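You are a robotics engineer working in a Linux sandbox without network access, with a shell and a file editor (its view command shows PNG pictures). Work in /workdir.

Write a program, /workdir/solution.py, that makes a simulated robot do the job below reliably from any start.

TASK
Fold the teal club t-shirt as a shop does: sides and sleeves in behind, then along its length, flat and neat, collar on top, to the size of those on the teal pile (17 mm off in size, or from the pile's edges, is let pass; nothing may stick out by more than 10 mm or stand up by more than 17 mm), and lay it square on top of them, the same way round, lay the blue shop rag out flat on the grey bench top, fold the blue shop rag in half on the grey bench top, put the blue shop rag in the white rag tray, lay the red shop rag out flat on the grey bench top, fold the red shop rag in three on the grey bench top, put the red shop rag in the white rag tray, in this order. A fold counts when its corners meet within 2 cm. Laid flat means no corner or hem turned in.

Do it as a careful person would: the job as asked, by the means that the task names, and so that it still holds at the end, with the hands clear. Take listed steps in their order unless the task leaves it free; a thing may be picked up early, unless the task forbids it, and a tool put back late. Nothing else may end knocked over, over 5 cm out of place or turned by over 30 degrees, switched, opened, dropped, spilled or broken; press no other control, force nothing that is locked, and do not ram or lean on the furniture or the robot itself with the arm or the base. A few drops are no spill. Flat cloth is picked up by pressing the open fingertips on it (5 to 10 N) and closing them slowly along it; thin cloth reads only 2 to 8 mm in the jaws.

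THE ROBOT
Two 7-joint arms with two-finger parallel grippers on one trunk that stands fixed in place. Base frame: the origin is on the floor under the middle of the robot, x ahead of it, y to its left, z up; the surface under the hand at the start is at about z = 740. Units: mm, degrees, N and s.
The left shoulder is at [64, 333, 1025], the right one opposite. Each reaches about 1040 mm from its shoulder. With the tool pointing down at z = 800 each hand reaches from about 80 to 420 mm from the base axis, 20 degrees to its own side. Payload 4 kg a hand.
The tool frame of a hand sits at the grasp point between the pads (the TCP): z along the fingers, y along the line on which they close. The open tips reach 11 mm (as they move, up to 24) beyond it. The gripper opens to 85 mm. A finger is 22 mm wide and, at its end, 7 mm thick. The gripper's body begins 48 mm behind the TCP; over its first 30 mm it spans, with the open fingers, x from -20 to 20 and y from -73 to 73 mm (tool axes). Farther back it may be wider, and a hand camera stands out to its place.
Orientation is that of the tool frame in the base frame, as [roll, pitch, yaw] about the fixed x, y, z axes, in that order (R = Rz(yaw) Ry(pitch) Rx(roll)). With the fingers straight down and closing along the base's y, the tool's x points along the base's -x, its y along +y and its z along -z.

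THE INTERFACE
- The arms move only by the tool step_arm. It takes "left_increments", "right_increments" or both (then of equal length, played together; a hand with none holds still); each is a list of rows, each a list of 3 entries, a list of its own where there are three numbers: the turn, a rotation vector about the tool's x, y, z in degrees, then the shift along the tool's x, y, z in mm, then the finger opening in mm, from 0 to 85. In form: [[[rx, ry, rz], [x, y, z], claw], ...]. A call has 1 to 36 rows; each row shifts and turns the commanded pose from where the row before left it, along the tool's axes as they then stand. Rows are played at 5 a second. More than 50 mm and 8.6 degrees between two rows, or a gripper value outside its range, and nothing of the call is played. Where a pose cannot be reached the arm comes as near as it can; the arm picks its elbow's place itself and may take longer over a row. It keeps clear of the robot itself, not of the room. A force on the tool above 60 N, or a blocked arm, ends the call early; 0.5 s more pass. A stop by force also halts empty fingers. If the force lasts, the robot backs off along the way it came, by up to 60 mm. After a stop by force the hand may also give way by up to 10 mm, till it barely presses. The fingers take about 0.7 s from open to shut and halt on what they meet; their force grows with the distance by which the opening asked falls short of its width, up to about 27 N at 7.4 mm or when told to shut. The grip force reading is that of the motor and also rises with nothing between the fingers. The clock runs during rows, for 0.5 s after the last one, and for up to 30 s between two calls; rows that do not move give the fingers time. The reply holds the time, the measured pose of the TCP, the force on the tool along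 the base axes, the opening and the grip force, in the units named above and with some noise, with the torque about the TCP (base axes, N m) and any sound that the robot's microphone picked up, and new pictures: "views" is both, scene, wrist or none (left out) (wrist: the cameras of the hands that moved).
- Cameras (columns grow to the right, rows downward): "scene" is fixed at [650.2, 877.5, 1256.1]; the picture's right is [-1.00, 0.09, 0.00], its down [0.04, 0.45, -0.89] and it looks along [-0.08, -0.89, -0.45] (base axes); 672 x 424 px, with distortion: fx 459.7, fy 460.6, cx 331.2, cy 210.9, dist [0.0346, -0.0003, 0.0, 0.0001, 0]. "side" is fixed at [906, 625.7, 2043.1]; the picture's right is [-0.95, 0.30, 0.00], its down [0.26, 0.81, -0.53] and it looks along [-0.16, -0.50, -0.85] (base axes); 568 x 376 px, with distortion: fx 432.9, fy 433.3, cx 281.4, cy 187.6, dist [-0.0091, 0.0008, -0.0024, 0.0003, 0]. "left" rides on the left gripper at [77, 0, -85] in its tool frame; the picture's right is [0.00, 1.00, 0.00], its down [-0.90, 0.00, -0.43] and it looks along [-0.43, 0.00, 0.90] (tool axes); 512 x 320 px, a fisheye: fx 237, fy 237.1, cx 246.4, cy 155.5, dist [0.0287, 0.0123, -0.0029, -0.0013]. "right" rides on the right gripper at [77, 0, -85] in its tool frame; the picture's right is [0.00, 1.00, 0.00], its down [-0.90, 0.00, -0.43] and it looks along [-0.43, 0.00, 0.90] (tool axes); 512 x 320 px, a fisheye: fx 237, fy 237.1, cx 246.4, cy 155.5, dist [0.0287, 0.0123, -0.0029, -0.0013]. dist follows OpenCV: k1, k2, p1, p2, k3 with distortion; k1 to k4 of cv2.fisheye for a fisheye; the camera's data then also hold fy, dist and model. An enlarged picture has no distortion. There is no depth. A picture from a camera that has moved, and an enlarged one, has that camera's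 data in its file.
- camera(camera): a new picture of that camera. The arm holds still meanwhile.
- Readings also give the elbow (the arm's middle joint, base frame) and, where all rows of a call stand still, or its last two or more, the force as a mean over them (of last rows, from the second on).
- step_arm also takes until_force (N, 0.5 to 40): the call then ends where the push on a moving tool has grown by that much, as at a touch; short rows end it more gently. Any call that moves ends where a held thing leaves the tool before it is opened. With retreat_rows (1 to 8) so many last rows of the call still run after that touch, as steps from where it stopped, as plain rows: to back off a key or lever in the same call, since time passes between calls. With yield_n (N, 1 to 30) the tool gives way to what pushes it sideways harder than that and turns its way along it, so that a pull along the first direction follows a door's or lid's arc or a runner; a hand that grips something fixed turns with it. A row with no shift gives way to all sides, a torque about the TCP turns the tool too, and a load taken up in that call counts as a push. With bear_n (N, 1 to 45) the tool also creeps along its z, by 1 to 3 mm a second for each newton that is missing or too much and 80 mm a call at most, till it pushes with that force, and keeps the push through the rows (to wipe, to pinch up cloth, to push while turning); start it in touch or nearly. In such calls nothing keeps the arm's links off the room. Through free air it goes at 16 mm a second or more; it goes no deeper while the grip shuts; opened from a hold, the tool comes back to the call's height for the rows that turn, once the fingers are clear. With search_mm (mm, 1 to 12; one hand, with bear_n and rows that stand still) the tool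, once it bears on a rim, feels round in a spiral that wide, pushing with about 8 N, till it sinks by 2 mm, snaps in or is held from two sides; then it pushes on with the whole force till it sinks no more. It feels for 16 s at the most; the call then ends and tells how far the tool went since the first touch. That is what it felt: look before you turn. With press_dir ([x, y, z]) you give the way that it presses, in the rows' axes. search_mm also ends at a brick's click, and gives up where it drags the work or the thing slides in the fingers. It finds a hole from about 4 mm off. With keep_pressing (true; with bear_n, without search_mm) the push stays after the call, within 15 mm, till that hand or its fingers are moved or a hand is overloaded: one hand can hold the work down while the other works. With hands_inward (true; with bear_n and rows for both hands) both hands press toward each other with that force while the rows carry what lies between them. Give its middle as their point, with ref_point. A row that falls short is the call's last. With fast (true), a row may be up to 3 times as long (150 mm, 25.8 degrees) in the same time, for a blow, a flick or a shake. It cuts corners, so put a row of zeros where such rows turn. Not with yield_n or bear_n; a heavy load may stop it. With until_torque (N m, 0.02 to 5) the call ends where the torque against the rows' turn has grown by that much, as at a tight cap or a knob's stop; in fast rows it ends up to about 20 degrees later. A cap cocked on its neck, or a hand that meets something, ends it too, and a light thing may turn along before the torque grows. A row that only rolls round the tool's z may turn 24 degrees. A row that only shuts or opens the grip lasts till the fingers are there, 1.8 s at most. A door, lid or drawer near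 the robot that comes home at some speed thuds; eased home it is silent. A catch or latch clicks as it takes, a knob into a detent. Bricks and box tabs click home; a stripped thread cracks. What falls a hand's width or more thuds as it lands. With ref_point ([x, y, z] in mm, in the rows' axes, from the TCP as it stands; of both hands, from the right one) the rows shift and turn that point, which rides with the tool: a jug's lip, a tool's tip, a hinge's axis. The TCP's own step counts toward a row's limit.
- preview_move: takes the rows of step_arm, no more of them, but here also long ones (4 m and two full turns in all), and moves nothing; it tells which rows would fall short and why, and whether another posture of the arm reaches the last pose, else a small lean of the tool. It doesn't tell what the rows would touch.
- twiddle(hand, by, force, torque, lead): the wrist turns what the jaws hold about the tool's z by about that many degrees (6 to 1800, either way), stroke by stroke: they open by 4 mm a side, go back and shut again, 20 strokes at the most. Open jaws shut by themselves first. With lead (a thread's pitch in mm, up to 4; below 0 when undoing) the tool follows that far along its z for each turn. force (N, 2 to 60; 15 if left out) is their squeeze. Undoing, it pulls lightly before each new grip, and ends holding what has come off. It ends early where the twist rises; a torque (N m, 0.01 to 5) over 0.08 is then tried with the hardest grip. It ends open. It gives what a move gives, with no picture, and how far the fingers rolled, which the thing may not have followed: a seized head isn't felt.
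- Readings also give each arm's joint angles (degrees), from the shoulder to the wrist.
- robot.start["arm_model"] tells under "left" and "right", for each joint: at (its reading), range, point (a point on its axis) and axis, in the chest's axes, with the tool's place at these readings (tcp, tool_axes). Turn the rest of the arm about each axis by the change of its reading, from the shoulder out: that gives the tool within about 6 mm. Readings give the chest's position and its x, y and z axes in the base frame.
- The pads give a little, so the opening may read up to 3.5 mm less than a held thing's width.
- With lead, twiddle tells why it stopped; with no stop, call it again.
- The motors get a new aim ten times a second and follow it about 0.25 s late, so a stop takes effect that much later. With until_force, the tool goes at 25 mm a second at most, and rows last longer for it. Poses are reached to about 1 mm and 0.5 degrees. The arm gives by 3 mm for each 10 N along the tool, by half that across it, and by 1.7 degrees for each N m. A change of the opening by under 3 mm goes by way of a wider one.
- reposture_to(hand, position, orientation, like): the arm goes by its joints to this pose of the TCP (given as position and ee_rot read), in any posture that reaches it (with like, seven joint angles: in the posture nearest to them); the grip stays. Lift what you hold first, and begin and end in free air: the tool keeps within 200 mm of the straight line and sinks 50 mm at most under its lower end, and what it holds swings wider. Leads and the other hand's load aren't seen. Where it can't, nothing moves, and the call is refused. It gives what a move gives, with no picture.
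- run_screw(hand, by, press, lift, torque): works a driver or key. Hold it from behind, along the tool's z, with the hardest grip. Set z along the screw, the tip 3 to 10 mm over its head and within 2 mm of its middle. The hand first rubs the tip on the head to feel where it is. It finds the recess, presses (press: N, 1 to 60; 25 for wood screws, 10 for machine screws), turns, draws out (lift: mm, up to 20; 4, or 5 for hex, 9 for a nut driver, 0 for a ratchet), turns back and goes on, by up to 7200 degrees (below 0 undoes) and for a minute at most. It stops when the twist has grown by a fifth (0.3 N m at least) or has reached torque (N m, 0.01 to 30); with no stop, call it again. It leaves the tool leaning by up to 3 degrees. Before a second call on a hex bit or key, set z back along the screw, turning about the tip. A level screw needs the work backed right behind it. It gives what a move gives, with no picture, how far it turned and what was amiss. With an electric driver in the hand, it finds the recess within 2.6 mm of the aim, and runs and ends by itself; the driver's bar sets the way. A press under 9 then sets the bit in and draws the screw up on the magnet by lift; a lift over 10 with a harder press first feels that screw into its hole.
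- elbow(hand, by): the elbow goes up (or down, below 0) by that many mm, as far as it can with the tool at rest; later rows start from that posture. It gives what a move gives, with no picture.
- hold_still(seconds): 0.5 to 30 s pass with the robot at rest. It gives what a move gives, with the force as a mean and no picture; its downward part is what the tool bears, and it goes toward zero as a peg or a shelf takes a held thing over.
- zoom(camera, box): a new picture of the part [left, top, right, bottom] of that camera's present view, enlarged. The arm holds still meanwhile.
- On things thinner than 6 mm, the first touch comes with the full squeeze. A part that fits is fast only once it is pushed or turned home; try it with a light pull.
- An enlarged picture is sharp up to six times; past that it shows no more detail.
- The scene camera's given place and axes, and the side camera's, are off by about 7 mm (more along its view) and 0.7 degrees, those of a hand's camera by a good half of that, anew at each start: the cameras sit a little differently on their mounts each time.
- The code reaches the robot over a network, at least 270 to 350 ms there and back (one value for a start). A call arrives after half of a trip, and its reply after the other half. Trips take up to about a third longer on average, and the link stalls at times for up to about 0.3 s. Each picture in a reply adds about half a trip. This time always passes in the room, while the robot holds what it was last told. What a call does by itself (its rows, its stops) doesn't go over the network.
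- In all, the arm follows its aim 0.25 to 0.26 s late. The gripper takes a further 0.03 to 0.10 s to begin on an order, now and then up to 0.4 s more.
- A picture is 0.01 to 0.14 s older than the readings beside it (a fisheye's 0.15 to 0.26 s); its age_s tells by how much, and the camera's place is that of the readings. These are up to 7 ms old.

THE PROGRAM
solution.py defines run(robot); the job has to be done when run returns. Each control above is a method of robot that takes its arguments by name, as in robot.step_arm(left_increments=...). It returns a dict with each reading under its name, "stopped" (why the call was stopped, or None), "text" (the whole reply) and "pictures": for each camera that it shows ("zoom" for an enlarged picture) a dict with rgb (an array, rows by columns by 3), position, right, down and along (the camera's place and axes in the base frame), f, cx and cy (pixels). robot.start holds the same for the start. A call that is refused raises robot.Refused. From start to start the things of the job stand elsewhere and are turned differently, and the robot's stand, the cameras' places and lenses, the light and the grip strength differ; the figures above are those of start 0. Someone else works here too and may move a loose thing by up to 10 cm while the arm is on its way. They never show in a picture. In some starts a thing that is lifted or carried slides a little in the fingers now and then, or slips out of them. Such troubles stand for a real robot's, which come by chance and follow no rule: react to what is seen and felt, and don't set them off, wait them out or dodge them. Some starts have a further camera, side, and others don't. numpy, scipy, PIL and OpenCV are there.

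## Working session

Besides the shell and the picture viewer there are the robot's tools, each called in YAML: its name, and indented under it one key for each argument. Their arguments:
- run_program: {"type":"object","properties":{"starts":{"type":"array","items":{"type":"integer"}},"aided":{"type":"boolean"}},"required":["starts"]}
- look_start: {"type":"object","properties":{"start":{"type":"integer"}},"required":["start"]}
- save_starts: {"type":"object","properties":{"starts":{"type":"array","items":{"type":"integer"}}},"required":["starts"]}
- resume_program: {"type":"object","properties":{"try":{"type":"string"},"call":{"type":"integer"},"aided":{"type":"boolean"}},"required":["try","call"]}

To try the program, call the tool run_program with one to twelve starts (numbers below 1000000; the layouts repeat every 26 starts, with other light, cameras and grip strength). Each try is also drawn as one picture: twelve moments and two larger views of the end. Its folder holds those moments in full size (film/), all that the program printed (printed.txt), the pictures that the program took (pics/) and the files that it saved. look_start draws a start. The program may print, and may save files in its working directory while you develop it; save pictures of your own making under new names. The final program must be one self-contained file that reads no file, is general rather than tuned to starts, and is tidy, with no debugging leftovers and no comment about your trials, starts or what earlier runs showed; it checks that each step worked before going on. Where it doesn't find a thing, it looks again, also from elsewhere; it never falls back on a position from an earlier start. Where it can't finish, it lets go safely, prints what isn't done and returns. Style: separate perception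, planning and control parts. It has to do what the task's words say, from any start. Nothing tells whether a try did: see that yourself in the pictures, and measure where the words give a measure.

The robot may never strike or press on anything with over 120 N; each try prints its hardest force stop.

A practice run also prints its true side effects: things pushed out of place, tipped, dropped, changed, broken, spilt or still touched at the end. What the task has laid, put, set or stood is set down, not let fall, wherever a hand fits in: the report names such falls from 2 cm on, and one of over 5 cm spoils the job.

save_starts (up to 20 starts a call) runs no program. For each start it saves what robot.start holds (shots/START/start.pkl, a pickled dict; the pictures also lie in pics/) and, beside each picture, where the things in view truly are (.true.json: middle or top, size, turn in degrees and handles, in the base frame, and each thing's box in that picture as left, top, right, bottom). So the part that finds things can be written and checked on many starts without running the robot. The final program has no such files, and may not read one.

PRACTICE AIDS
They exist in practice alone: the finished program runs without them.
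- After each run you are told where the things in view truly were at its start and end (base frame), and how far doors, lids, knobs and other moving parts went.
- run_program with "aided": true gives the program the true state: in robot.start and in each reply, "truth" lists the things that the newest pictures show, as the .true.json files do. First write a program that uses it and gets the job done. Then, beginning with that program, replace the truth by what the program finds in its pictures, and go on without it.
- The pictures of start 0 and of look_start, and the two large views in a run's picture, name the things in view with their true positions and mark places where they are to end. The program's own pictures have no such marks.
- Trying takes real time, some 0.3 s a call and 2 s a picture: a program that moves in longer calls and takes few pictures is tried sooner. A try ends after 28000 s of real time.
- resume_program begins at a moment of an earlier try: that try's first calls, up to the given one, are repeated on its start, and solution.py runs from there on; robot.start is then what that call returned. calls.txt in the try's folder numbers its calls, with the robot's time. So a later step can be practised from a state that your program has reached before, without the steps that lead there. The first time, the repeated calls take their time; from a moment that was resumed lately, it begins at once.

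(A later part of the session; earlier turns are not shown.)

```bash
cd /workdir; cat src/d_cam.py src/e_see.py
```

```text
# ======================================================================================
# Perception: cameras
# ======================================================================================

class Grid:
    """A top view of part of the bench: rows run toward the robot, columns to its right."""

    def __init__(self, low, high, cell):
        self.cell = cell
        self.corner = np.array(high, float)
        self.shape = tuple(int(v) for v in np.ceil((self.corner - np.asarray(low)) / cell))

    @classmethod
    def around(cls, points, margin, cell):
        points = np.reshape(points, (-1, 2))
        return cls(points.min(0) - margin, points.max(0) + margin, cell)

    def places(self):
        return self.corner - self.cell * np.stack(np.indices(self.shape), -1)

    def place(self, cells):
        return self.corner - self.cell * np.asarray(cells, float)

    def index(self, places):
        return (self.corner - np.asarray(places, float)) / self.cell

    def points(self, mask):
        return self.place(np.argwhere(mask))

    def read(self, image, places):
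        cells = np.moveaxis(self.index(places), -1, 0)
        return ndimage.map_coordinates(image, cells, order=1, mode="nearest")

    def fill(self, polygon):
        mask = np.zeros(self.shape, np.uint8)
        cv2.fillPoly(mask, [np.round(self.index(polygon)[:, ::-1] * 8).astype(np.int32)], 1, shift=3)
        return mask > 0


class View:
    """A picture of a hand's camera; mount corrects the camera's turn (radians) and place."""

    FINGER = np.array([[x, y, z] for x in (-12, 12) for y, z in ((40, 11), (51, 11), (39, -25), (80, -25), (80, -70))])
    PALM = np.array([[x, y, z] for x in (-22, 30) for y in (-80, 80) for z in (-44, -80)])

    def __init__(self, picture, mount=np.zeros(6), bench_colour=(0.0, 0.0)):
        self.rgb, self.bench_colour = picture["rgb"], bench_colour
        self.given_axes = np.array([picture["right"], picture["down"], picture["along"]], float)
        self.given_place = np.array(picture["position"], float)
        self.focal = np.array([picture["f"], picture.get("fy", picture["f"])], float)
        self.middle = np.array([picture["cx"], picture["cy"]], float)
        self.bend = np.array(picture["dist"], float) if picture.get("model") == "fisheye" else None
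        self.clear = self.clear_of_fingers()
        self.correct(mount)

    def from_pose(self, pose):
        """The view that the camera will have at a pose of its hand."""
        view, axes = copy.copy(self), tool_axes(pose)
        view.axes, view.place = CAMERA_AXES @ axes.T, pose[:3] + axes @ CAMERA_ON_TOOL
        return view

    def correct(self, mount):
        self.axes = Rotation.from_rotvec(mount[:3]).as_matrix() @ self.given_axes
        self.place = self.given_place + mount[3:] @ self.given_axes

    def pixels(self, rays):
        across = np.hypot(rays[..., 0], rays[..., 1]) + 1e-9
        angle = np.arctan2(across, rays[..., 2])
        if self.bend is None:
            radius = np.tan(np.minimum(angle, 1.3))
        else:
            radius = angle * np.polyval([*self.bend[::-1], 1], np.minimum(angle, 1.3) ** 2)
        return rays[..., :2] * (radius / across)[..., None] * self.focal + self.middle

    def rays(self, places, z):
        """The lines of sight to places at a height, in the camera's axes."""
        places = np.asarray(places, float)
        return (np.concatenate([places, np.full(places.shape[:-1] + (1,), z)], -1) - self.place) @ self.axes.T

    def project(self, places, z):
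        return self.pixels(self.rays(places, z))

    def meet(self, rays, z):
        """Where lines of sight meet a height."""
        rays = rays @ self.axes
        return self.place[:2] + rays[..., :2] * (z - self.place[2]) / rays[..., 2:]

    def clear_of_fingers(self):
        """The pixels that the open fingers do not hide."""
        mask = np.ones(self.rgb.shape[:2], np.uint8)
        for part in (self.FINGER, self.FINGER * (1, -1, 1), self.PALM):
            rays = (part - CAMERA_ON_TOOL) @ CAMERA_AXES.T
            outline = np.concatenate([a + (rays - a) * t for a in rays for t in (0, 0.25, 0.5)])
            spots = np.clip(self.pixels(outline), -4000, 4000).astype(np.int32)
            cv2.fillConvexPoly(mask, cv2.convexHull(spots), 0)
        return mask

    def sees(self, places, z):
        rays = self.rays(places, z)
        spots = np.moveaxis(self.pixels(rays)[..., ::-1], -1, 0)
        return (ndimage.map_coordinates(self.clear, spots, order=0) > 0) & (
            rays[..., 2] > 0.52 * np.linalg.norm(rays, axis=-1))

    def top(self, grid, z):
        """The picture as seen from straight above, and where it holds anything."""
        places = grid.places()
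        spots = self.project(places, z).astype(np.float32)
        return cv2.remap(self.rgb, spots, None, cv2.INTER_CUBIC, borderMode=cv2.BORDER_REPLICATE), self.sees(places, z)


def log_colours(image, blur=0.8):
    """Brightness, redness and blueness, on scales on which the light only adds an offset."""
    red, green, blue = np.moveaxis(np.log(cv2.GaussianBlur(image.astype(np.float32), (0, 0), blur) + 3), -1, 0)
    return np.stack([(red + green + blue) / 3, red - green, blue - green], -1)


def grain_matches(first, second, grid, reach):
    """Pairs of places at which two top views show the same patch of the bench's grain."""
    (a, a_good), (b, b_good) = first, second
    half, pairs = 18, []
    both = cv2.erode((a_good & b_good).astype(np.uint8), np.ones((2 * half + 1,) * 2), borderValue=0)
    edge = half + reach
    for row in range(edge, grid.shape[0] - edge, half):
        for column in range(edge, grid.shape[1] - edge, half):
            if not both[row, column]:
                continue
            score = cv2.matchTemplate(b[row - edge:row + edge + 1, column - edge:column + edge + 1],
                                      a[row - half:row + half + 1, column - half:column + half + 1],
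                                      cv2.TM_CCOEFF_NORMED)
            i, k = np.unravel_index(score.argmax(), score.shape)
            if score[i, k] > 0.5 and 0 < i < 2 * reach and 0 < k < 2 * reach:
                fine = [(s[0] - s[2]) / (2 * (s[0] - 2 * s[1] + s[2]) - 1e-9)
                        for s in (score[i - 1:i + 2, k], score[i, k - 1:k + 2])]
                pairs.append([(row, column), (row + i - reach + fine[0], column + k - reach + fine[1])])
    return grid.place(np.reshape(pairs, (-1, 2, 2)))


def bench_grain(view, grid):
    image, seen = view.top(grid, BENCH)
    colours = log_colours(image)
    usual = np.median(colours[seen], axis=0)
    good = seen & (np.abs(colours - usual) < (0.45, 0.07, 0.07)).all(-1)
    grain = colours[..., 0] - cv2.GaussianBlur(colours[..., 0], (0, 0), 5)
    return np.clip(grain, -0.06, 0.06), cv2.morphologyEx(good.astype(np.uint8), cv2.MORPH_CLOSE, np.ones((3, 3))) > 0


def calibrate(shots):
    """The mounts of the hands' cameras that make these pictures agree on the bench's grain."""
    grid = Grid((220, -500), (960, 560), 2.0)
    views = [View(picture) for _, picture in shots]
    doubt = np.array(2 * ([0.007] * 3 + [3.0] * 3))

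    def apply(errors):
        mounts = dict(zip(HANDS, (errors * doubt).reshape(2, 6)))
        for (hand, _), view in zip(shots, views):
            view.correct(mounts[hand])
        return mounts

    def misses(errors):
        apply(errors)
        return np.concatenate([(a.meet(ra, BENCH) - b.meet(rb, BENCH)).ravel() for a, ra, b, rb in links] + [errors])

    errors = np.zeros(12)
    for reach in (10, 3):
        apply(errors)
        grains = [bench_grain(view, grid) for view in views]
        links = []
        for i, k in itertools.combinations(range(len(views)), 2):
            pairs = grain_matches(grains[i], grains[k], grid, reach)
            links.append((views[i], views[i].rays(pairs[:, 0], BENCH), views[k], views[k].rays(pairs[:, 1], BENCH)))
        errors = least_squares(misses, errors, loss="soft_l1").x
    return apply(errors)


# ======================================================================================
# Perception: things on the bench
# ======================================================================================

class Box:
    """A rectangle on the bench: its middle, the way its length points, its length and width."""

    def __init__(self, centre, axis, size):
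        self.centre, self.axis, self.size = np.array(centre, float), unit(axis), np.array(size, float)

    @classmethod
    def around(cls, points, hint):
        """The least rectangle round the points, with the axis that lies nearest to hint."""
        centre, size, angle = cv2.minAreaRect(np.asarray(points, np.float32))
        quarters = round(wrap(heading(hint) - angle) / 90)
        return cls(centre, direction(angle + 90 * quarters), size[::-1] if quarters % 2 else size)

    def at(self, along, across):
        return self.centre + along * self.axis + across * left_of(self.axis)

    def local(self, places):
        return (np.asarray(places) - self.centre) @ np.array([self.axis, left_of(self.axis)]).T

    def outline(self, margin=0.0):
        half = self.size / 2 + margin
        return np.array([self.at(*(half * signs)) for signs in ((1, 1), (1, -1), (-1, -1), (-1, 1))])

    def distance(self, places):
        return np.linalg.norm(np.maximum(np.abs(self.local(places)) - self.size / 2, 0), axis=-1)


class Sight:
    """Pictures merged into one top view of colours, measured against the bench's colour."""

    def __init__(self, grid, z, views):
        self.grid, self.z = grid, z
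        self.colours = np.zeros(grid.shape + (3,), np.float32)
        self.merit = np.zeros(grid.shape)
        self.slant = np.zeros(grid.shape + (2,))
        for view in views:
            self.add(view)

    def add(self, view):
        image, seen = view.top(self.grid, self.z)
        colours = log_colours(image, 1.0 / self.grid.cell + 0.2) - (0, *view.bench_colour)
        bare = seen & (np.abs(colours[..., 1:]) < 0.05).all(-1)
        colours[..., 0] -= np.median(colours[..., 0][bare]) if bare.any() else 4.7
        height = view.place[2] - self.z
        slant = (view.place[:2] - self.grid.places()) / height
        merit = seen * view.focal[0] / height / (1 + (slant ** 2).sum(-1))
        better = merit > self.merit
        self.colours[better], self.merit[better], self.slant[better] = colours[better], merit[better], slant[better]

    def taken_by(self, box, top):
        """Where the pictures show a box of this height."""
        places = self.grid.places()
        return (box.distance(places) < 14) | (box.distance(places + self.slant * (top - self.z)) < 6)

    def tint(self, name):
        bright, red, blue = np.moveaxis(self.colours, -1, 0)
        return (self.merit > 0) & {
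            "teal": (red < -0.22) & (blue < -0.6 * red) & (blue > -0.2),
            "blue": (blue > 0.2) & (red < 0) & (blue > -0.9 * red),
            "red": (red > 0.42) & (blue > -0.2) & (blue < 0.04),
            "pink": (red > 0.13) & (red < 0.65) & (blue > 0.035) & (blue < 0.2),
            "bench": (np.abs(red) < 0.045) & (np.abs(blue) < 0.1)}[name]

    def cloths(self, colour, least, without=False):
        """The patches of this colour, with their prints, of at least so many square mm; largest first."""
        mask = self.tint(colour)
        if colour == "teal":
            near = ndimage.distance_transform_edt(~mask) * self.grid.cell < 22
            printed = self.tint("pink") | ((self.colours[..., 0] > 0.4) & ndimage.binary_erosion(
                near, iterations=round(22 / self.grid.cell)))
            mask |= near & printed
        mask = ndimage.binary_opening(ndimage.binary_closing(mask) & ~np.asarray(without))
        labels, count = ndimage.label(mask)
        found = [ndimage.binary_fill_holes(labels == 1 + i) for i, size in enumerate(np.bincount(labels.ravel())[1:])
                 if size * self.grid.cell ** 2 > least / 2]
        return sorted((m for m in found if self.area(m) > least), key=self.area, reverse=True)

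    def area(self, mask):
        return mask.sum() * self.grid.cell ** 2

    def cut_off(self, mask):
        """The places at which a patch runs out of what was seen."""
        unseen = ndimage.binary_dilation(self.merit == 0, iterations=3, border_value=1)
        return self.grid.points(mask & unseen)


def bench_colour(view):
    image, seen = view.top(Grid((250, -400), (750, 400), 4.0), BENCH)
    tints = log_colours(image)[seen][:, 1:]
    usual = np.median(tints, axis=0)
    return np.median(tints[(np.abs(tints - usual) < 0.08).all(-1)], axis=0)


def bench_end(sight, side):
    """The first edge, going out to one side, that runs straight along the whole bench."""
    grid = sight.grid
    places = grid.places()
    things = sight.tint("teal") | sight.tint("blue") | sight.tint("red") | (sight.merit == 0)
    band = (places[..., 0] > 220) & ~ndimage.binary_dilation(things, iterations=6)
    steps = ndimage.gaussian_filter(sight.colours, (2, 1, 0), (0, 1, 0)) * (1, 4, 4)
    columns = np.flatnonzero((band.sum(0) * grid.cell > 150) & (side * places[0, :, 1] > 400))[::-side]
    strength = np.array([length(np.median(steps[band[:, c], c], axis=0)) for c in columns])
    first = np.flatnonzero(strength > 0.35 * strength.max())[0]
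    return places[0, columns[first + strength[first:first + 3].argmax()], 1]


def find_pile(sight, near=None):
    """The top shirt of the pile, its axis pointing to the collar; None if it isn't in view."""
    pink = sight.tint("pink")
    best, found = 0.0, None
    for mask in sight.cloths("teal", 20000):
        points, flower = sight.grid.points(mask), sight.grid.points(mask & pink)
        if sight.area(mask & pink) < 1200:
            continue
        box = Box.around(points, points.mean(0) - flower.mean(0))
        filled = sight.area(mask) / box.size.prod()
        if filled > best and (near is None or length(box.centre - near) < 160):
            best, found = filled, box
    return found


def find_tray(sight, wall):
    """The tray's rim, in a top view at the rim's height; wall is where that view leaves the bench."""
    grid = sight.grid
    bright, red, _ = np.moveaxis(sight.colours, -1, 0)
    places = grid.places()
    known = (sight.merit > 0) & (places[..., 0] > 200) & (places[..., 1] > wall)
    known &= ~ndimage.binary_dilation(sight.tint("red") | sight.tint("blue") | sight.tint("teal"), iterations=3)
    white = known * (np.clip(red / 0.08, 0, 1) + np.clip(bright / 0.3, 0, 1) - 0.9).astype(np.float32)
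    slopes = [known * ndimage.gaussian_filter(bright, 1.5 / grid.cell, order) / grid.cell for order in ((1, 0), (0, 1))]
    stamp = Grid((-210, -210), (210, 210), grid.cell)
    tries = []
    for angle in range(0, 180, 4):
        shape = stamp.fill(Box((0, 0), direction(angle), TRAY_SIZE).outline()).astype(np.float32)
        score = cv2.filter2D(white, -1, shape / shape.sum(), borderType=cv2.BORDER_CONSTANT)
        tries.append((score.max(), *grid.place(np.unravel_index(score.argmax(), score.shape)), angle))
    score, *rough = max(tries)
    if score < 0.1:
        return None

    def edge(guess):
        box = Box(guess[:2], direction(guess[2]), TRAY_SIZE)
        corners, total = box.outline(), 0.0
        for a, b in zip(corners, np.roll(corners, 1, 0)):
            along, out = np.linspace(a, b, 40), unit((a + b) / 2 - box.centre)
            total += np.clip(out[0] * grid.read(slopes[0], along) + out[1] * grid.read(slopes[1], along),
                             -0.02, 0.05).mean()
        return total

    for steps in ((4, 4, 1.5), (1, 1, 0.4)):
        rough = max((rough + np.multiply(k, steps) for k in itertools.product(range(-3, 4), repeat=3)), key=edge)
    return Box(rough[:2], direction(rough[2]), TRAY_SIZE)
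```

```bash
cd /workdir; cat src/f_fit.py
```

```text
# ======================================================================================
# Perception: how a cloth lies
# ======================================================================================
# A pattern is a cloth's outline when it lies flat. The shirt's points are (down from
# the collar, across from the middle); a rag's are measured from its middle.

SHIRT_HALF = [(14, 0), (11, 28), (0, 51), (9, 60), (45, 138), (110, 249), (189, 194), (163, 153), (178, 158), (431, 157)]
SHIRT = np.array(SHIRT_HALF + [(down, -across) for down, across in SHIRT_HALF[:0:-1]], float)
RAG_SIDE = 272.0
RAG = RAG_SIDE / 2 * np.array([(1, 1), (1, -1), (-1, -1), (-1, 1)], float)


def rotated(points, degrees):
    axis = direction(degrees)
    return np.asarray(points, float) @ np.array([axis, left_of(axis)])


class Lie:
    """A pattern on the bench; with a crease (bearing, offset), what lies beyond that line is folded over."""

    def __init__(self, pattern, x, y, angle, *crease):
        self.pattern, self.origin, self.angle = pattern, np.array([x, y], float), angle
        self.normal, self.offset = (direction(crease[0]), crease[1]) if crease else (np.zeros(2), 1e4)
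        self.creased = bool(crease)
        self.score = 0.0

    def spread(self, points):
        return self.origin + rotated(points, self.angle)

    def beyond(self, places):
        return (places - self.origin) @ self.normal - self.offset

    def mirror(self, places):
        return places - 2 * self.beyond(places)[..., None] * self.normal

    def over(self, point):
        return self.beyond(self.spread(point)) > 0

    def at(self, point):
        place = self.spread(point)
        return self.mirror(place) if self.over(point) else place

    def way(self, point, vector):
        """The direction on the bench that a direction of the pattern takes at a point."""
        return unit(self.at(np.add(point, unit(vector))) - self.at(point))

    def clearance(self, point):
        """How far a point keeps from the other layer."""
        if not self.creased:
            return 1e3
        twin = self.mirror(self.spread(point))
        return -cv2.pointPolygonTest(self.spread(self.pattern).astype(np.float32), tuple(twin), True)

    def shadow(self, grid):
        outline = self.spread(self.pattern)
        if not self.creased:
            return grid.fill(outline)
        kept = Box(self.origin + self.normal * (self.offset - 400), self.normal, (800, 1600))
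        return (grid.fill(outline) | grid.fill(self.mirror(outline))) & grid.fill(kept.outline())


class Corner:
    """A square corner of an outline: its tip, the ways that its two sides take, and how far these run straight."""

    def __init__(self, tip, ways, runs, flaw):
        self.tip, self.ways, self.runs, self.flaw = tip, ways, runs, flaw
        self.outward = -unit(ways[0] + ways[1])


class Shape:
    """A cloth's outline as seen from above."""

    def __init__(self, sight, mask):
        self.sight, self.grid, self.mask = sight, sight.grid, mask
        self.points = self.grid.points(mask)
        self.centre = self.points.mean(0)
        self.area = sight.area(mask)
        self.printed = sight.area(mask & sight.tint("pink")) > 150
        depth = ndimage.distance_transform_edt(mask) - ndimage.distance_transform_edt(~mask)
        self.depth = (depth - 0.5 * np.sign(depth)) * self.grid.cell
        cells = max(cv2.findContours(mask.astype(np.uint8), cv2.RETR_EXTERNAL, cv2.CHAIN_APPROX_NONE)[0], key=len)
        rim = self.grid.place(cells[:, 0, ::-1])
        way = np.concatenate([[0], np.cumsum(np.linalg.norm(np.diff(rim, axis=0), axis=1))])
        self.rim = np.stack([np.interp(np.arange(0, way[-1], 2.0), way, rim[:, i]) for i in range(2)], -1)

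    def inside(self, places):
        """How far places lie within the outline."""
        return self.grid.read(self.depth, np.reshape(places, (-1, 2))).reshape(np.shape(places)[:-1])

    def outward(self, place, radius=30.0):
        near = self.points[np.linalg.norm(self.points - place, axis=1) < radius]
        return unit(place - near.mean(0)) if len(near) else unit(place - self.centre)

    def tip(self, place, outward, radius):
        """The point near a place that stands out farthest in a direction."""
        gaps = np.linalg.norm(self.rim - place, axis=1)
        near = self.rim[gaps <= max(radius, gaps.min())]
        return near[(near @ outward).argmax()]

    def edge(self, place, outward, reach):
        """Where the outline crosses a line through a place."""
        line = place + np.arange(reach, -reach, -1.0)[:, None] * outward
        within = np.flatnonzero(self.inside(line) > 0)
        return line[within[0]] if len(within) else self.tip(place, outward, 0)

    def bluntness(self, tip):
        """How much cloth lies round a tip, against what lies round a square corner."""
        return np.count_nonzero(np.linalg.norm(self.points - tip, axis=1) < 26) * self.grid.cell ** 2 / (math.pi * 26 ** 2 / 4)

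    def side(self, index, sense):
        """The line that the outline follows from one of its points on, how far it strays from it, and how far it runs."""
        ahead = self.rim[(index + sense * np.arange(5, 150)) % len(self.rim)]
        middle = ahead[:22].mean(0)
        way = np.linalg.svd(ahead[:22] - middle)[2][0]
        way *= np.sign(way @ (ahead[21] - ahead[0]))
        count = 12
        while count < len(ahead) - 1 and np.abs((ahead[:count] - ahead[0]) @ left_of(unit(ahead[count] - ahead[0]))).max() < 6:
            count += 1
        return middle, way, np.abs((ahead[:22] - middle) @ left_of(way)).max(), length(ahead[count - 5] - self.rim[index])

    def corners(self):
        """The outline's square corners."""
        before, after = np.roll(self.rim, 20, 0), np.roll(self.rim, -20, 0)
        middles = (before + after) / 2
        height = np.linalg.norm(self.rim - middles, axis=1) * (self.inside(middles) > 0)
        found = []
        for i in np.flatnonzero((height == ndimage.maximum_filter1d(height, 31, mode="wrap")) & (height > 16)):
            points, ways, strays, runs = zip(self.side(i, 1), self.side(i, -1))
            askew = abs(abs(wrap(heading(ways[0]) - heading(ways[1]))) - 90)
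            if askew < 22:
                meeting = points[0] + ways[0] * np.linalg.solve(np.array(ways).T, points[1] - points[0])[0]
                missing = max(-self.inside(meeting) - 3, 0)
                if missing < 9 and max(strays) < 5:
                    tip = self.tip(meeting, -unit(ways[0] + ways[1]), 15)
                    found.append(Corner(tip, ways, runs, askew + 2 * missing + 3 * max(strays)))
        return found

    def box(self, hint):
        """The rectangle along which most of the outline runs, with the axis that lies nearest to hint."""
        box = Box.around(self.rim, hint)
        for _ in range(2):
            shares, sides, slopes = np.linspace(-0.35, 0.35, 15), [], []
            for quarter in range(4):
                out = direction(heading(box.axis) + 90 * quarter)
                half, along = box.size[quarter % 2] / 2, shares * box.size[1 - quarter % 2]
                reach = [(self.edge(box.centre + half * out + s * left_of(out), out, 45) - box.centre) @ out for s in along]
                sides.append(np.median(reach))
                slopes.append(np.polyfit(along, reach, 1)[0])
            turn = -math.degrees(np.average(slopes, weights=box.size[[1, 0, 1, 0]] ** 2))
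            box = Box(box.at((sides[0] - sides[2]) / 2, (sides[1] - sides[3]) / 2), rotated(box.axis, turn),
                      (sides[0] + sides[2], sides[1] + sides[3]))
        return box

    def straight_sides(self):
        """Bearings and places of the longest straight sides of the convex hull."""
        hull = cv2.approxPolyDP(cv2.convexHull(self.rim.astype(np.float32)), 9, True)[:, 0].astype(float)
        sides = sorted(zip(hull, np.roll(hull, 1, 0)), key=lambda side: -length(side[0] - side[1]))[:4]
        normals = [left_of(unit(a - b)) for a, b in sides]
        return [(heading(n * np.sign(n @ (a - self.centre))), (a + b) / 2) for n, (a, b) in zip(normals, sides)]

    def refit(self, pattern, *guesses, count=1):
        """The lie that covers this outline best, found from the best few of these guesses."""
        grid = Grid.around(self.rim, 60, 3.0)
        mask = self.inside(grid.places()) > 0

        def misfit(values):
            shadow = Lie(pattern, *values).shadow(grid)
            return -np.count_nonzero(shadow & mask) / np.count_nonzero(shadow | mask)

        tries = []
        for guess in sorted(guesses, key=misfit)[:count]:
            steps = np.diag([10.0, 10.0, 4.0, 4.0, 10.0][:len(guess)])
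            tries.append(minimize(misfit, guess, method="Nelder-Mead", options={
                "initial_simplex": np.vstack([guess, guess + steps]), "xatol": 0.4, "fatol": 1e-3}))
        best = min(tries, key=lambda result: result.fun)
        lie = Lie(pattern, *best.x)
        lie.score = -best.fun
        return lie

    def fit(self, pattern):
        """The pattern laid flat and the pattern with one crease that cover this outline best."""
        angles = range(0, 90 if pattern is RAG else 360, 8)
        stamp = Grid.around([(0, 0)], np.linalg.norm(pattern, axis=1).max() + 8, 8.0)
        stamps = [stamp.fill(rotated(pattern, angle)).astype(np.float32) for angle in angles]
        middle = np.argwhere(stamps[0]).mean(0)
        flat = [np.array([*(self.centre - rotated(stamp.place(middle), angle)), angle]) for angle in angles]
        creased = []
        wide = Grid.around(self.centre, 600, 8.0)
        for bearing, place in self.straight_sides():
            normal = direction(bearing)
            places = wide.places()
            places -= 2 * np.maximum((places - place) @ normal, 0)[..., None] * normal
            unfolded = (self.inside(places) > 0).astype(np.float32)
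            for angle, shape in zip(angles, stamps):
                cover = cv2.filter2D(unfolded, -1, shape, borderType=cv2.BORDER_CONSTANT)
                origin = wide.place(np.unravel_index(cover.argmax(), cover.shape))
                creased.append(np.array([*origin, angle, bearing, (place - origin) @ normal]))
        return self.refit(pattern, *flat, count=3), self.refit(pattern, *creased, count=8)
```

```bash
cd /workdir; cat src/g_plan.py
```

```text
# ======================================================================================
# Planning
# ======================================================================================

class Room:
    """What the arms and the cloths have to keep clear of."""

    NEAR, FAR, STAND_TOP = 200.0, 990.0, 900.0

    def __init__(self):
        self.right, self.left = -490.0, 500.0
        self.pile = self.tray = None
        self.cloths = {}

    def arm_gap(self, balls):
        """How far rows of balls keep from the walls, the robot's stand, the bench and what stands on it."""
        x, y, z = np.moveaxis(balls, -1, 0)
        under = z - BALL_RADII * (np.arange(len(BALL_RADII)) < len(BALL_RADII) - 1)
        gaps = [y - BALL_RADII - self.right - 12, self.FAR - x - BALL_RADII, under[..., :-1] - BENCH - 4,
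                np.maximum(x - self.NEAR + 15, z - self.STAND_TOP) - BALL_RADII]
        if self.pile:
            gaps.append(np.maximum(self.pile.distance(balls[..., :2]) - BALL_RADII - 12, under - PILE_TOP - 3))
        if self.tray:
            off_rim = np.abs((np.abs(self.tray.local(balls[..., :2])) - self.tray.size / 2 + 2).max(-1))
            gaps.append(np.maximum(off_rim - BALL_RADII, under - TRAY_RIM - 6))
        return min(gap.min() for gap in gaps)

    def space(self, cloth):
        """A function that tells how far places lie from the bench's edges and from the other things."""
        grid = Grid((100, -760), (1100, 860), 8.0)
        places = grid.places()
        x, y = np.moveaxis(places, -1, 0)
        free = (x > self.NEAR) & (x < self.FAR) & (y > self.right) & (y < self.left)
        for box in (self.pile, self.tray):
            free &= box.distance(places) > 0
        for other, shape in self.cloths.items():
            if other != cloth:
                free &= shape.inside(places) < 0
        field = grid.cell * (ndimage.distance_transform_edt(free) - ndimage.distance_transform_edt(~free))
        return lambda spots: grid.read(field, spots)

    def placings(self, cloth, footprint, bearings, bother):
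        """Places and bearings for a footprint (points along and across the bearing); the best first.

        bother(places, bearing) adds what else speaks against them.
        """
        space = self.space(cloth)
        places = Grid((220, -500), (900, 700), 20.0).places().reshape(-1, 2)
        found = []
        for bearing in bearings:
            crowding = np.maximum(28 - space(places[:, None] + rotated(footprint, bearing)), 0)
            costs = 4 * crowding.max(1) + 8 * crowding.mean(1) + bother(places, bearing)
            found += [(costs[i], bearing, places[i]) for i in np.argsort(costs)[:40]]
        given = []
        for cost, bearing, place in sorted(found, key=lambda entry: entry[0]):
            if not any(abs(wrap(bearing - b)) < 20 and length(place - p) < 50 for b, p in given):
                given.append((bearing, place))
                yield place, bearing


class Grip:
    """Where and how to pinch cloth.

    The fingers come down round spot and close along the line closing, or up to play degrees off it.
    The hand slides meanwhile, so that one finger may stay put. spare is the cloth beyond the pinch.
    A pleat is let go by spreading it out again, any other pinch by stroking it over.
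    """

    def __init__(self, spot, outward, closing, opening, spare, pleat=False, play=30, slide=(0.0, 0.0), floor=BENCH, dip=0.0):
        self.dip = dip
        self.spot, self.outward, self.closing = np.asarray(spot, float), unit(outward), heading(closing)
        self.opening, self.spare, self.pleat, self.play, self.floor = opening, spare, pleat, play, floor
        self.slide = np.asarray(slide, float)
        self.held = self.spot + self.slide
        self.edge = self.held + self.outward * spare

    @classmethod
    def across(cls, edge, outward, opening=36.0, depth=28.0, **options):
        """Rolls an edge up against the outer finger; such a pinch can turn the cloth over."""
        grip = cls(edge - unit(outward) * (depth - opening / 2), outward, outward, opening, depth - 4, **options)
        grip.edge = np.asarray(edge, float)
        return grip

    @classmethod
    def along(cls, edge, outward, toward):
        """Pleats an edge; the finger on the side toward stays put."""
        line = left_of(unit(outward))
        slide = line * np.sign(line @ toward) * V['pw'] / 2
        return cls(edge - unit(outward) * V['inset'], outward, line, V['pw'], V['inset'], True, 15, slide)

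    @classmethod
    def behind(cls, tip, outward, pleat=True, **options):
        """Pleats the cloth just behind a tip, which stays as it is."""
        return cls(tip - unit(outward) * V['tin'], outward, left_of(outward), V['tw'], V['tin'], pleat, **options)

    @classmethod
    def ridge(cls, spot, outward, slide):
        """Raises a ridge that is to become a fold; outward is the way that it is to be taken from."""
        return cls(spot, outward, outward, V['rw'], V['rw'] / 2, play=10, slide=-slide * V['rw'] / 2 * unit(outward))


class Stop:
    """A moment of a move: where the fingertips are, and by how much the cloth has turned since the pinch."""

    def __init__(self, places, heights, turn=0.0, pace=45.0, lean=None):
        self.places = np.reshape(places, (-1, 2))
        self.heights = np.broadcast_to(heights, len(self.places))
        self.turn, self.pace, self.lean = turn, pace, lean


class Hold:
    """One hand's way of taking a grip and carrying it."""

    HOVER = 9.0

    def __init__(self, hand, arm, grip, index, yaw, tilt, lean):
        self.hand, self.arm, self.grip, self.index, self.lean = hand, arm, grip, index, lean
        height = grip.floor + self.HOVER + 11 * abs(math.sin(math.radians(tilt)))
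        self.pinch = tool_at((*grip.spot, height), yaw, tilt * direction(yaw) - grip.dip * grip.outward, fingertips(grip.opening))
        self.traced, self.postures, self.posture, self.cost = {}, {}, None, 0.0

    def pose(self, stop):
        place, yaw = stop.places[self.index], self.pinch[3] + stop.turn
        lean = self.lean if stop.lean is None else self.lean + stop.lean[self.index]
        pose = self.arm.posed((*place, stop.heights[self.index]), yaw, lean, fingertips())
        return shifted(pose, up=np.abs(tool_axes(pose)[2, :2]) @ (11, 8))

    def way(self, stops):
        return [shifted(self.pinch, self.grip.slide, 12)] + [self.pose(stop) for stop in stops]

    def balls(self, room, stops, counts, swivel):
        """The arm's balls along the move, or None if it can't be made."""
        if swivel not in self.traced:
            self.traced[swivel] = None
            joints = self.postures[swivel] = self.arm.natural(self.pinch, swivel)
            if joints is not None and room.arm_gap(self.arm.balls(joints)) > 0:
                keys = [self.pinch] + self.way(stops)
                poses = [a + (b - a) * k / n for a, b, n in zip(keys, keys[1:], counts) for k in range(1, n + 1)]
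                traced = self.arm.trace(joints, poses)
                if traced and room.arm_gap(traced[1]) > 0:
                    self.traced[swivel] = traced[1]
        return self.traced[swivel]


def hold_choices(hand, arm, grip, index, stops):
    """The ways in which a hand may take a grip, each with a cost and the elbow's swivel."""
    choices = []
    for off in (0, grip.play, -grip.play):
        for yaw in arm.yaws(grip.spot, grip.closing + off - 90):
            twist = max(abs(yaw + stop.turn - arm.mid_yaw(stop.places[index])) for stop in stops)
            for tilt in (0, 15, -15, 30, -30, 45, -45):
                leans = [np.zeros(2), np.array([0, -25 * SIDE[hand]]), np.array([0, -45 * SIDE[hand]])]
                for k, lean in enumerate(leans + [tilt * direction(yaw)] * (abs(tilt) > 20)):
                    hold = Hold(hand, arm, grip, index, yaw, tilt, lean)
                    if twist < 185 and 250 < arm.upright(hold.pinch)[4] < arm.upper + arm.fore - 14:
                        cost = 18 * bool(off) + 0.5 * abs(tilt) + 0.5 * length(lean) + 0.25 * max(twist - 90, 0)
                        choices += [(cost + 0.6 * abs(swivel), hold, swivel) for swivel in (0, 45, -45)]
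    return sorted(choices, key=lambda choice: choice[0])


def plan_holds(arms, room, grips, stops, effort=60):
    """The holds with which the hands can take these grips through these stops, or None."""
    tips = [np.array([(*grip.edge, grip.floor) for grip in grips])] * 2
    tips += [np.column_stack([stop.places, stop.heights]) for stop in stops]
    turns = np.abs(np.diff([0, 0] + [stop.turn for stop in stops]))
    counts = [1 + int(max(np.linalg.norm(b - a, axis=1).max() / 70, turn / 20))
              for a, b, turn in zip(tips, tips[1:], turns)]
    teams = []
    for hands in itertools.permutations(HANDS, len(grips)):
        stretch = sum(max(max(length(t[i] - arms[h].shoulder) for t in tips) - 650, 0) for i, h in enumerate(hands))
        choices = [hold_choices(h, arms[h], grips[i], i, stops) for i, h in enumerate(hands)]
        crossed = max(max(SIDE[hands[0]] * (t[-1, 1] - t[0, 1]) for t in tips), 0)
        if stretch < 620 and crossed < 130:
            teams += [(0.1 * stretch + 0.2 * crossed + sum(c[0] for c in team), team)
                      for team in itertools.product(*(c[:110] for c in choices))]
    for cost, team in sorted(teams, key=lambda entry: entry[0]):
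        balls = []
        for _, hold, swivel in team:
            effort -= swivel not in hold.traced
            balls.append(hold.balls(room, stops, counts, swivel))
            if balls[-1] is None:
                break
        else:
            if len(team) == 1 or arms_apart(*balls) > 0:
                for _, hold, swivel in team:
                    hold.posture, hold.cost = hold.postures[swivel], cost
                return [hold for _, hold, _ in team]
        if effort < 0:
            break
    return None


def hang_stops(grips, centre, hang, above, turn):
    """Stops that lift held cloth till it hangs free and bring the grips above these places."""
    spots = np.array([grip.held for grip in grips])
    middle, goal = spots.mean(0), above.mean(0)
    start = middle + np.clip(0.6 * (centre - middle), -120, 120)
    start += (np.clip(start, (380, -250), (640, 330)) - start) * 0.6
    stops = [Stop(spots, grips[0].floor + 45), Stop(spots - middle + start, BENCH + hang + 40)]
    steps = 1 + int(abs(turn) / 40)
    for k in range(1, steps + 1):
        share = k / steps
        apart = rotated(spots - middle, share * turn) * (1 - share) + rotated(above - goal, (share - 1) * turn) * share
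        stops.append(Stop(start + (goal - start) * share + apart, BENCH + hang + 40 - 20 * share, share * turn))
    return stops


def lay_stops(ends, bearing, run, floor, turn):
    """Stops that draw hanging cloth out on a surface, toward a bearing, till the grips are at the ends."""
    way = direction(bearing)
    lean = np.tile(-V['lean'] * way, (len(ends), 1))
    last = min(70.0, 0.3 * run)
    return [Stop(ends - last * way, floor + 0.45 * last, turn, lean=lean),
            Stop(ends, floor + V['low'], turn, pace=25, lean=lean)]


def fold_stops(grips, goals, floor):
    """Stops that turn the held flap over, so that the edge at each grip comes to lie at its goal."""
    held = np.array([grip.edge - grip.outward * grip.spare for grip in grips])
    inward = unit(np.mean(goals, axis=0) - held.mean(0))
    runs = np.array([goal - inward * grip.spare for grip, goal in zip(grips, goals)]) - held
    flaps = np.linalg.norm(runs, axis=1) / 2
    lean = np.tile(-V['flean'] * inward, (len(grips), 1))
    return [Stop(held + along * runs, floor + V['low'] + up * flaps, pace=25, lean=share * lean)
            for along, up, share in V['arc']]


def halving_stops(grips, way, hang):
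    """Stops that lift a ridge till both halves of the cloth hang from it, and lay them down, one on the other."""
    held = np.array([grip.held for grip in grips])
    lean = np.tile(-V['rlean'] * way, (len(grips), 1))
    return [Stop(held, BENCH + 0.6 * hang, pace=25), Stop(held, BENCH + hang + 20, pace=25),
            Stop(held + 0.3 * hang * way, BENCH + 0.92 * hang, pace=15),
            Stop(held + (0.8 * hang + 0.7 * V['rdrag']) * way, BENCH + 0.35 * hang, pace=15, lean=lean),
            Stop(held + (hang + V['rdrag']) * way, BENCH + V['rlow'], pace=15, lean=lean)]


def transfer_stops(grips, packet, goal, flip, floor):
    """Stops that lift a folded cloth by the edge that its box's axis points to, and lay it into the box goal.

    That edge ends up where the axis of goal points to; with flip, the other face comes up.
    """
    turn = wrap(heading(goal.axis) - heading(packet.axis) + 180 * flip)
    held = np.array([grip.edge - grip.outward * grip.spare for grip in grips])
    middle = held.mean(0)
    ahead = packet.local(middle)[0]
    hang = ahead + packet.size[0] / 2
    high = max(floor, PILE_TOP) + hang + 40
    start, end = middle - 0.8 * hang * packet.axis, goal.at(ahead + goal.size[0] / 2 - packet.size[0] / 2, 0)
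    above = end - goal.axis * (hang + V['drag3'])
    stops = [Stop(held - back * hang * packet.axis, grips[0].floor + 10 + up * hang, pace=25)
             for back, up in ((0.15, 0.3), (0.5, 0.72), (0.8, 1.05))]
    for share in np.linspace(0, 1, 2 + int(abs(turn) / 30)):
        stops.append(Stop(start + (above - start) * share + rotated(held - middle, share * turn), high, share * turn, pace=25))
    apart = rotated(held - middle, turn)
    lean = np.tile(-V['tlean'] * goal.axis, (len(grips), 1))
    stops.append(Stop(above + apart, floor + hang + 14, turn, pace=8, lean=V['early'] * lean))
    stops += [Stop(end + apart - goal.axis * (back * hang + drag * V['drag3']), floor + V['tlow'] + up * hang, turn, pace=15,
                   lean=max(share, V['early']) * lean)
              for back, drag, up, share in ((0.85, 1, 0.9, 0), (0.55, 0.6, 0.66, 0.5), (0.2, 0.2, 0.3, 1), (0, 0, 0, 1))]
    return stops


def stretcher_stops(grips, packet, goal, floor):
    """Stops that carry a folded cloth by its two ends, and lay it into the box goal."""
    turn = wrap(heading(goal.axis) - heading(packet.axis))
    held = np.array([grip.held for grip in grips])
    middle = held.mean(0)
    ahead = packet.local(middle)[0]
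    hang, drag = ahead + packet.size[0] / 2, 2 * ahead
    end = goal.at(*packet.local(middle))
    high = TRAY_RIM + hang + 30
    stops = [Stop(held, BENCH + 0.5 * hang, pace=15)]
    for share in np.linspace(0, 1, 2 + int(abs(turn) / 30)):
        stops.append(Stop(middle + (end - drag * goal.axis - middle) * share + rotated(held - middle, share * turn), high, share * turn, pace=25))
    apart = rotated(held - middle, turn)
    return stops + [Stop(end + apart - back * drag * goal.axis, floor + V['tlow'] + up * hang, turn, pace=15)
                    for back, up in ((1, 1), (0.6, 0.66), (0.2, 0.3), (0, 0))]


def camera_poses(arms, sample, outline):
    """Hands and poses from which a hand's camera sees most of an outline; the best first."""
    middle = (outline.min(0) + outline.max(0)) / 2
    found = []
    for hand, height, ahead, turn in itertools.product(HANDS, (400, 490, 580), (-70, -20, 30, 80), (0, 90)):
        yaw = 180 - turn * SIDE[hand]
        place = np.clip(middle + ahead * direction(yaw + 180), (330, -380), (760, 640))
        pose = arms[hand].posed((*place, BENCH + height), yaw, -10 * direction(yaw), CAMERA_ON_TOOL)
        seen = sample.from_pose(pose).sees(outline, BENCH).mean()
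        found.append((600 * (1 - seen) + 0.12 * height + 0.15 * length(place - middle) + 0.25 * turn
                      + 0.5 * length(pose[4:]) + 0.1 * max(-SIDE[hand] * place[1], -60), hand, pose))
    return [(hand, pose) for _, hand, pose in sorted(found, key=lambda entry: entry[0])]
```

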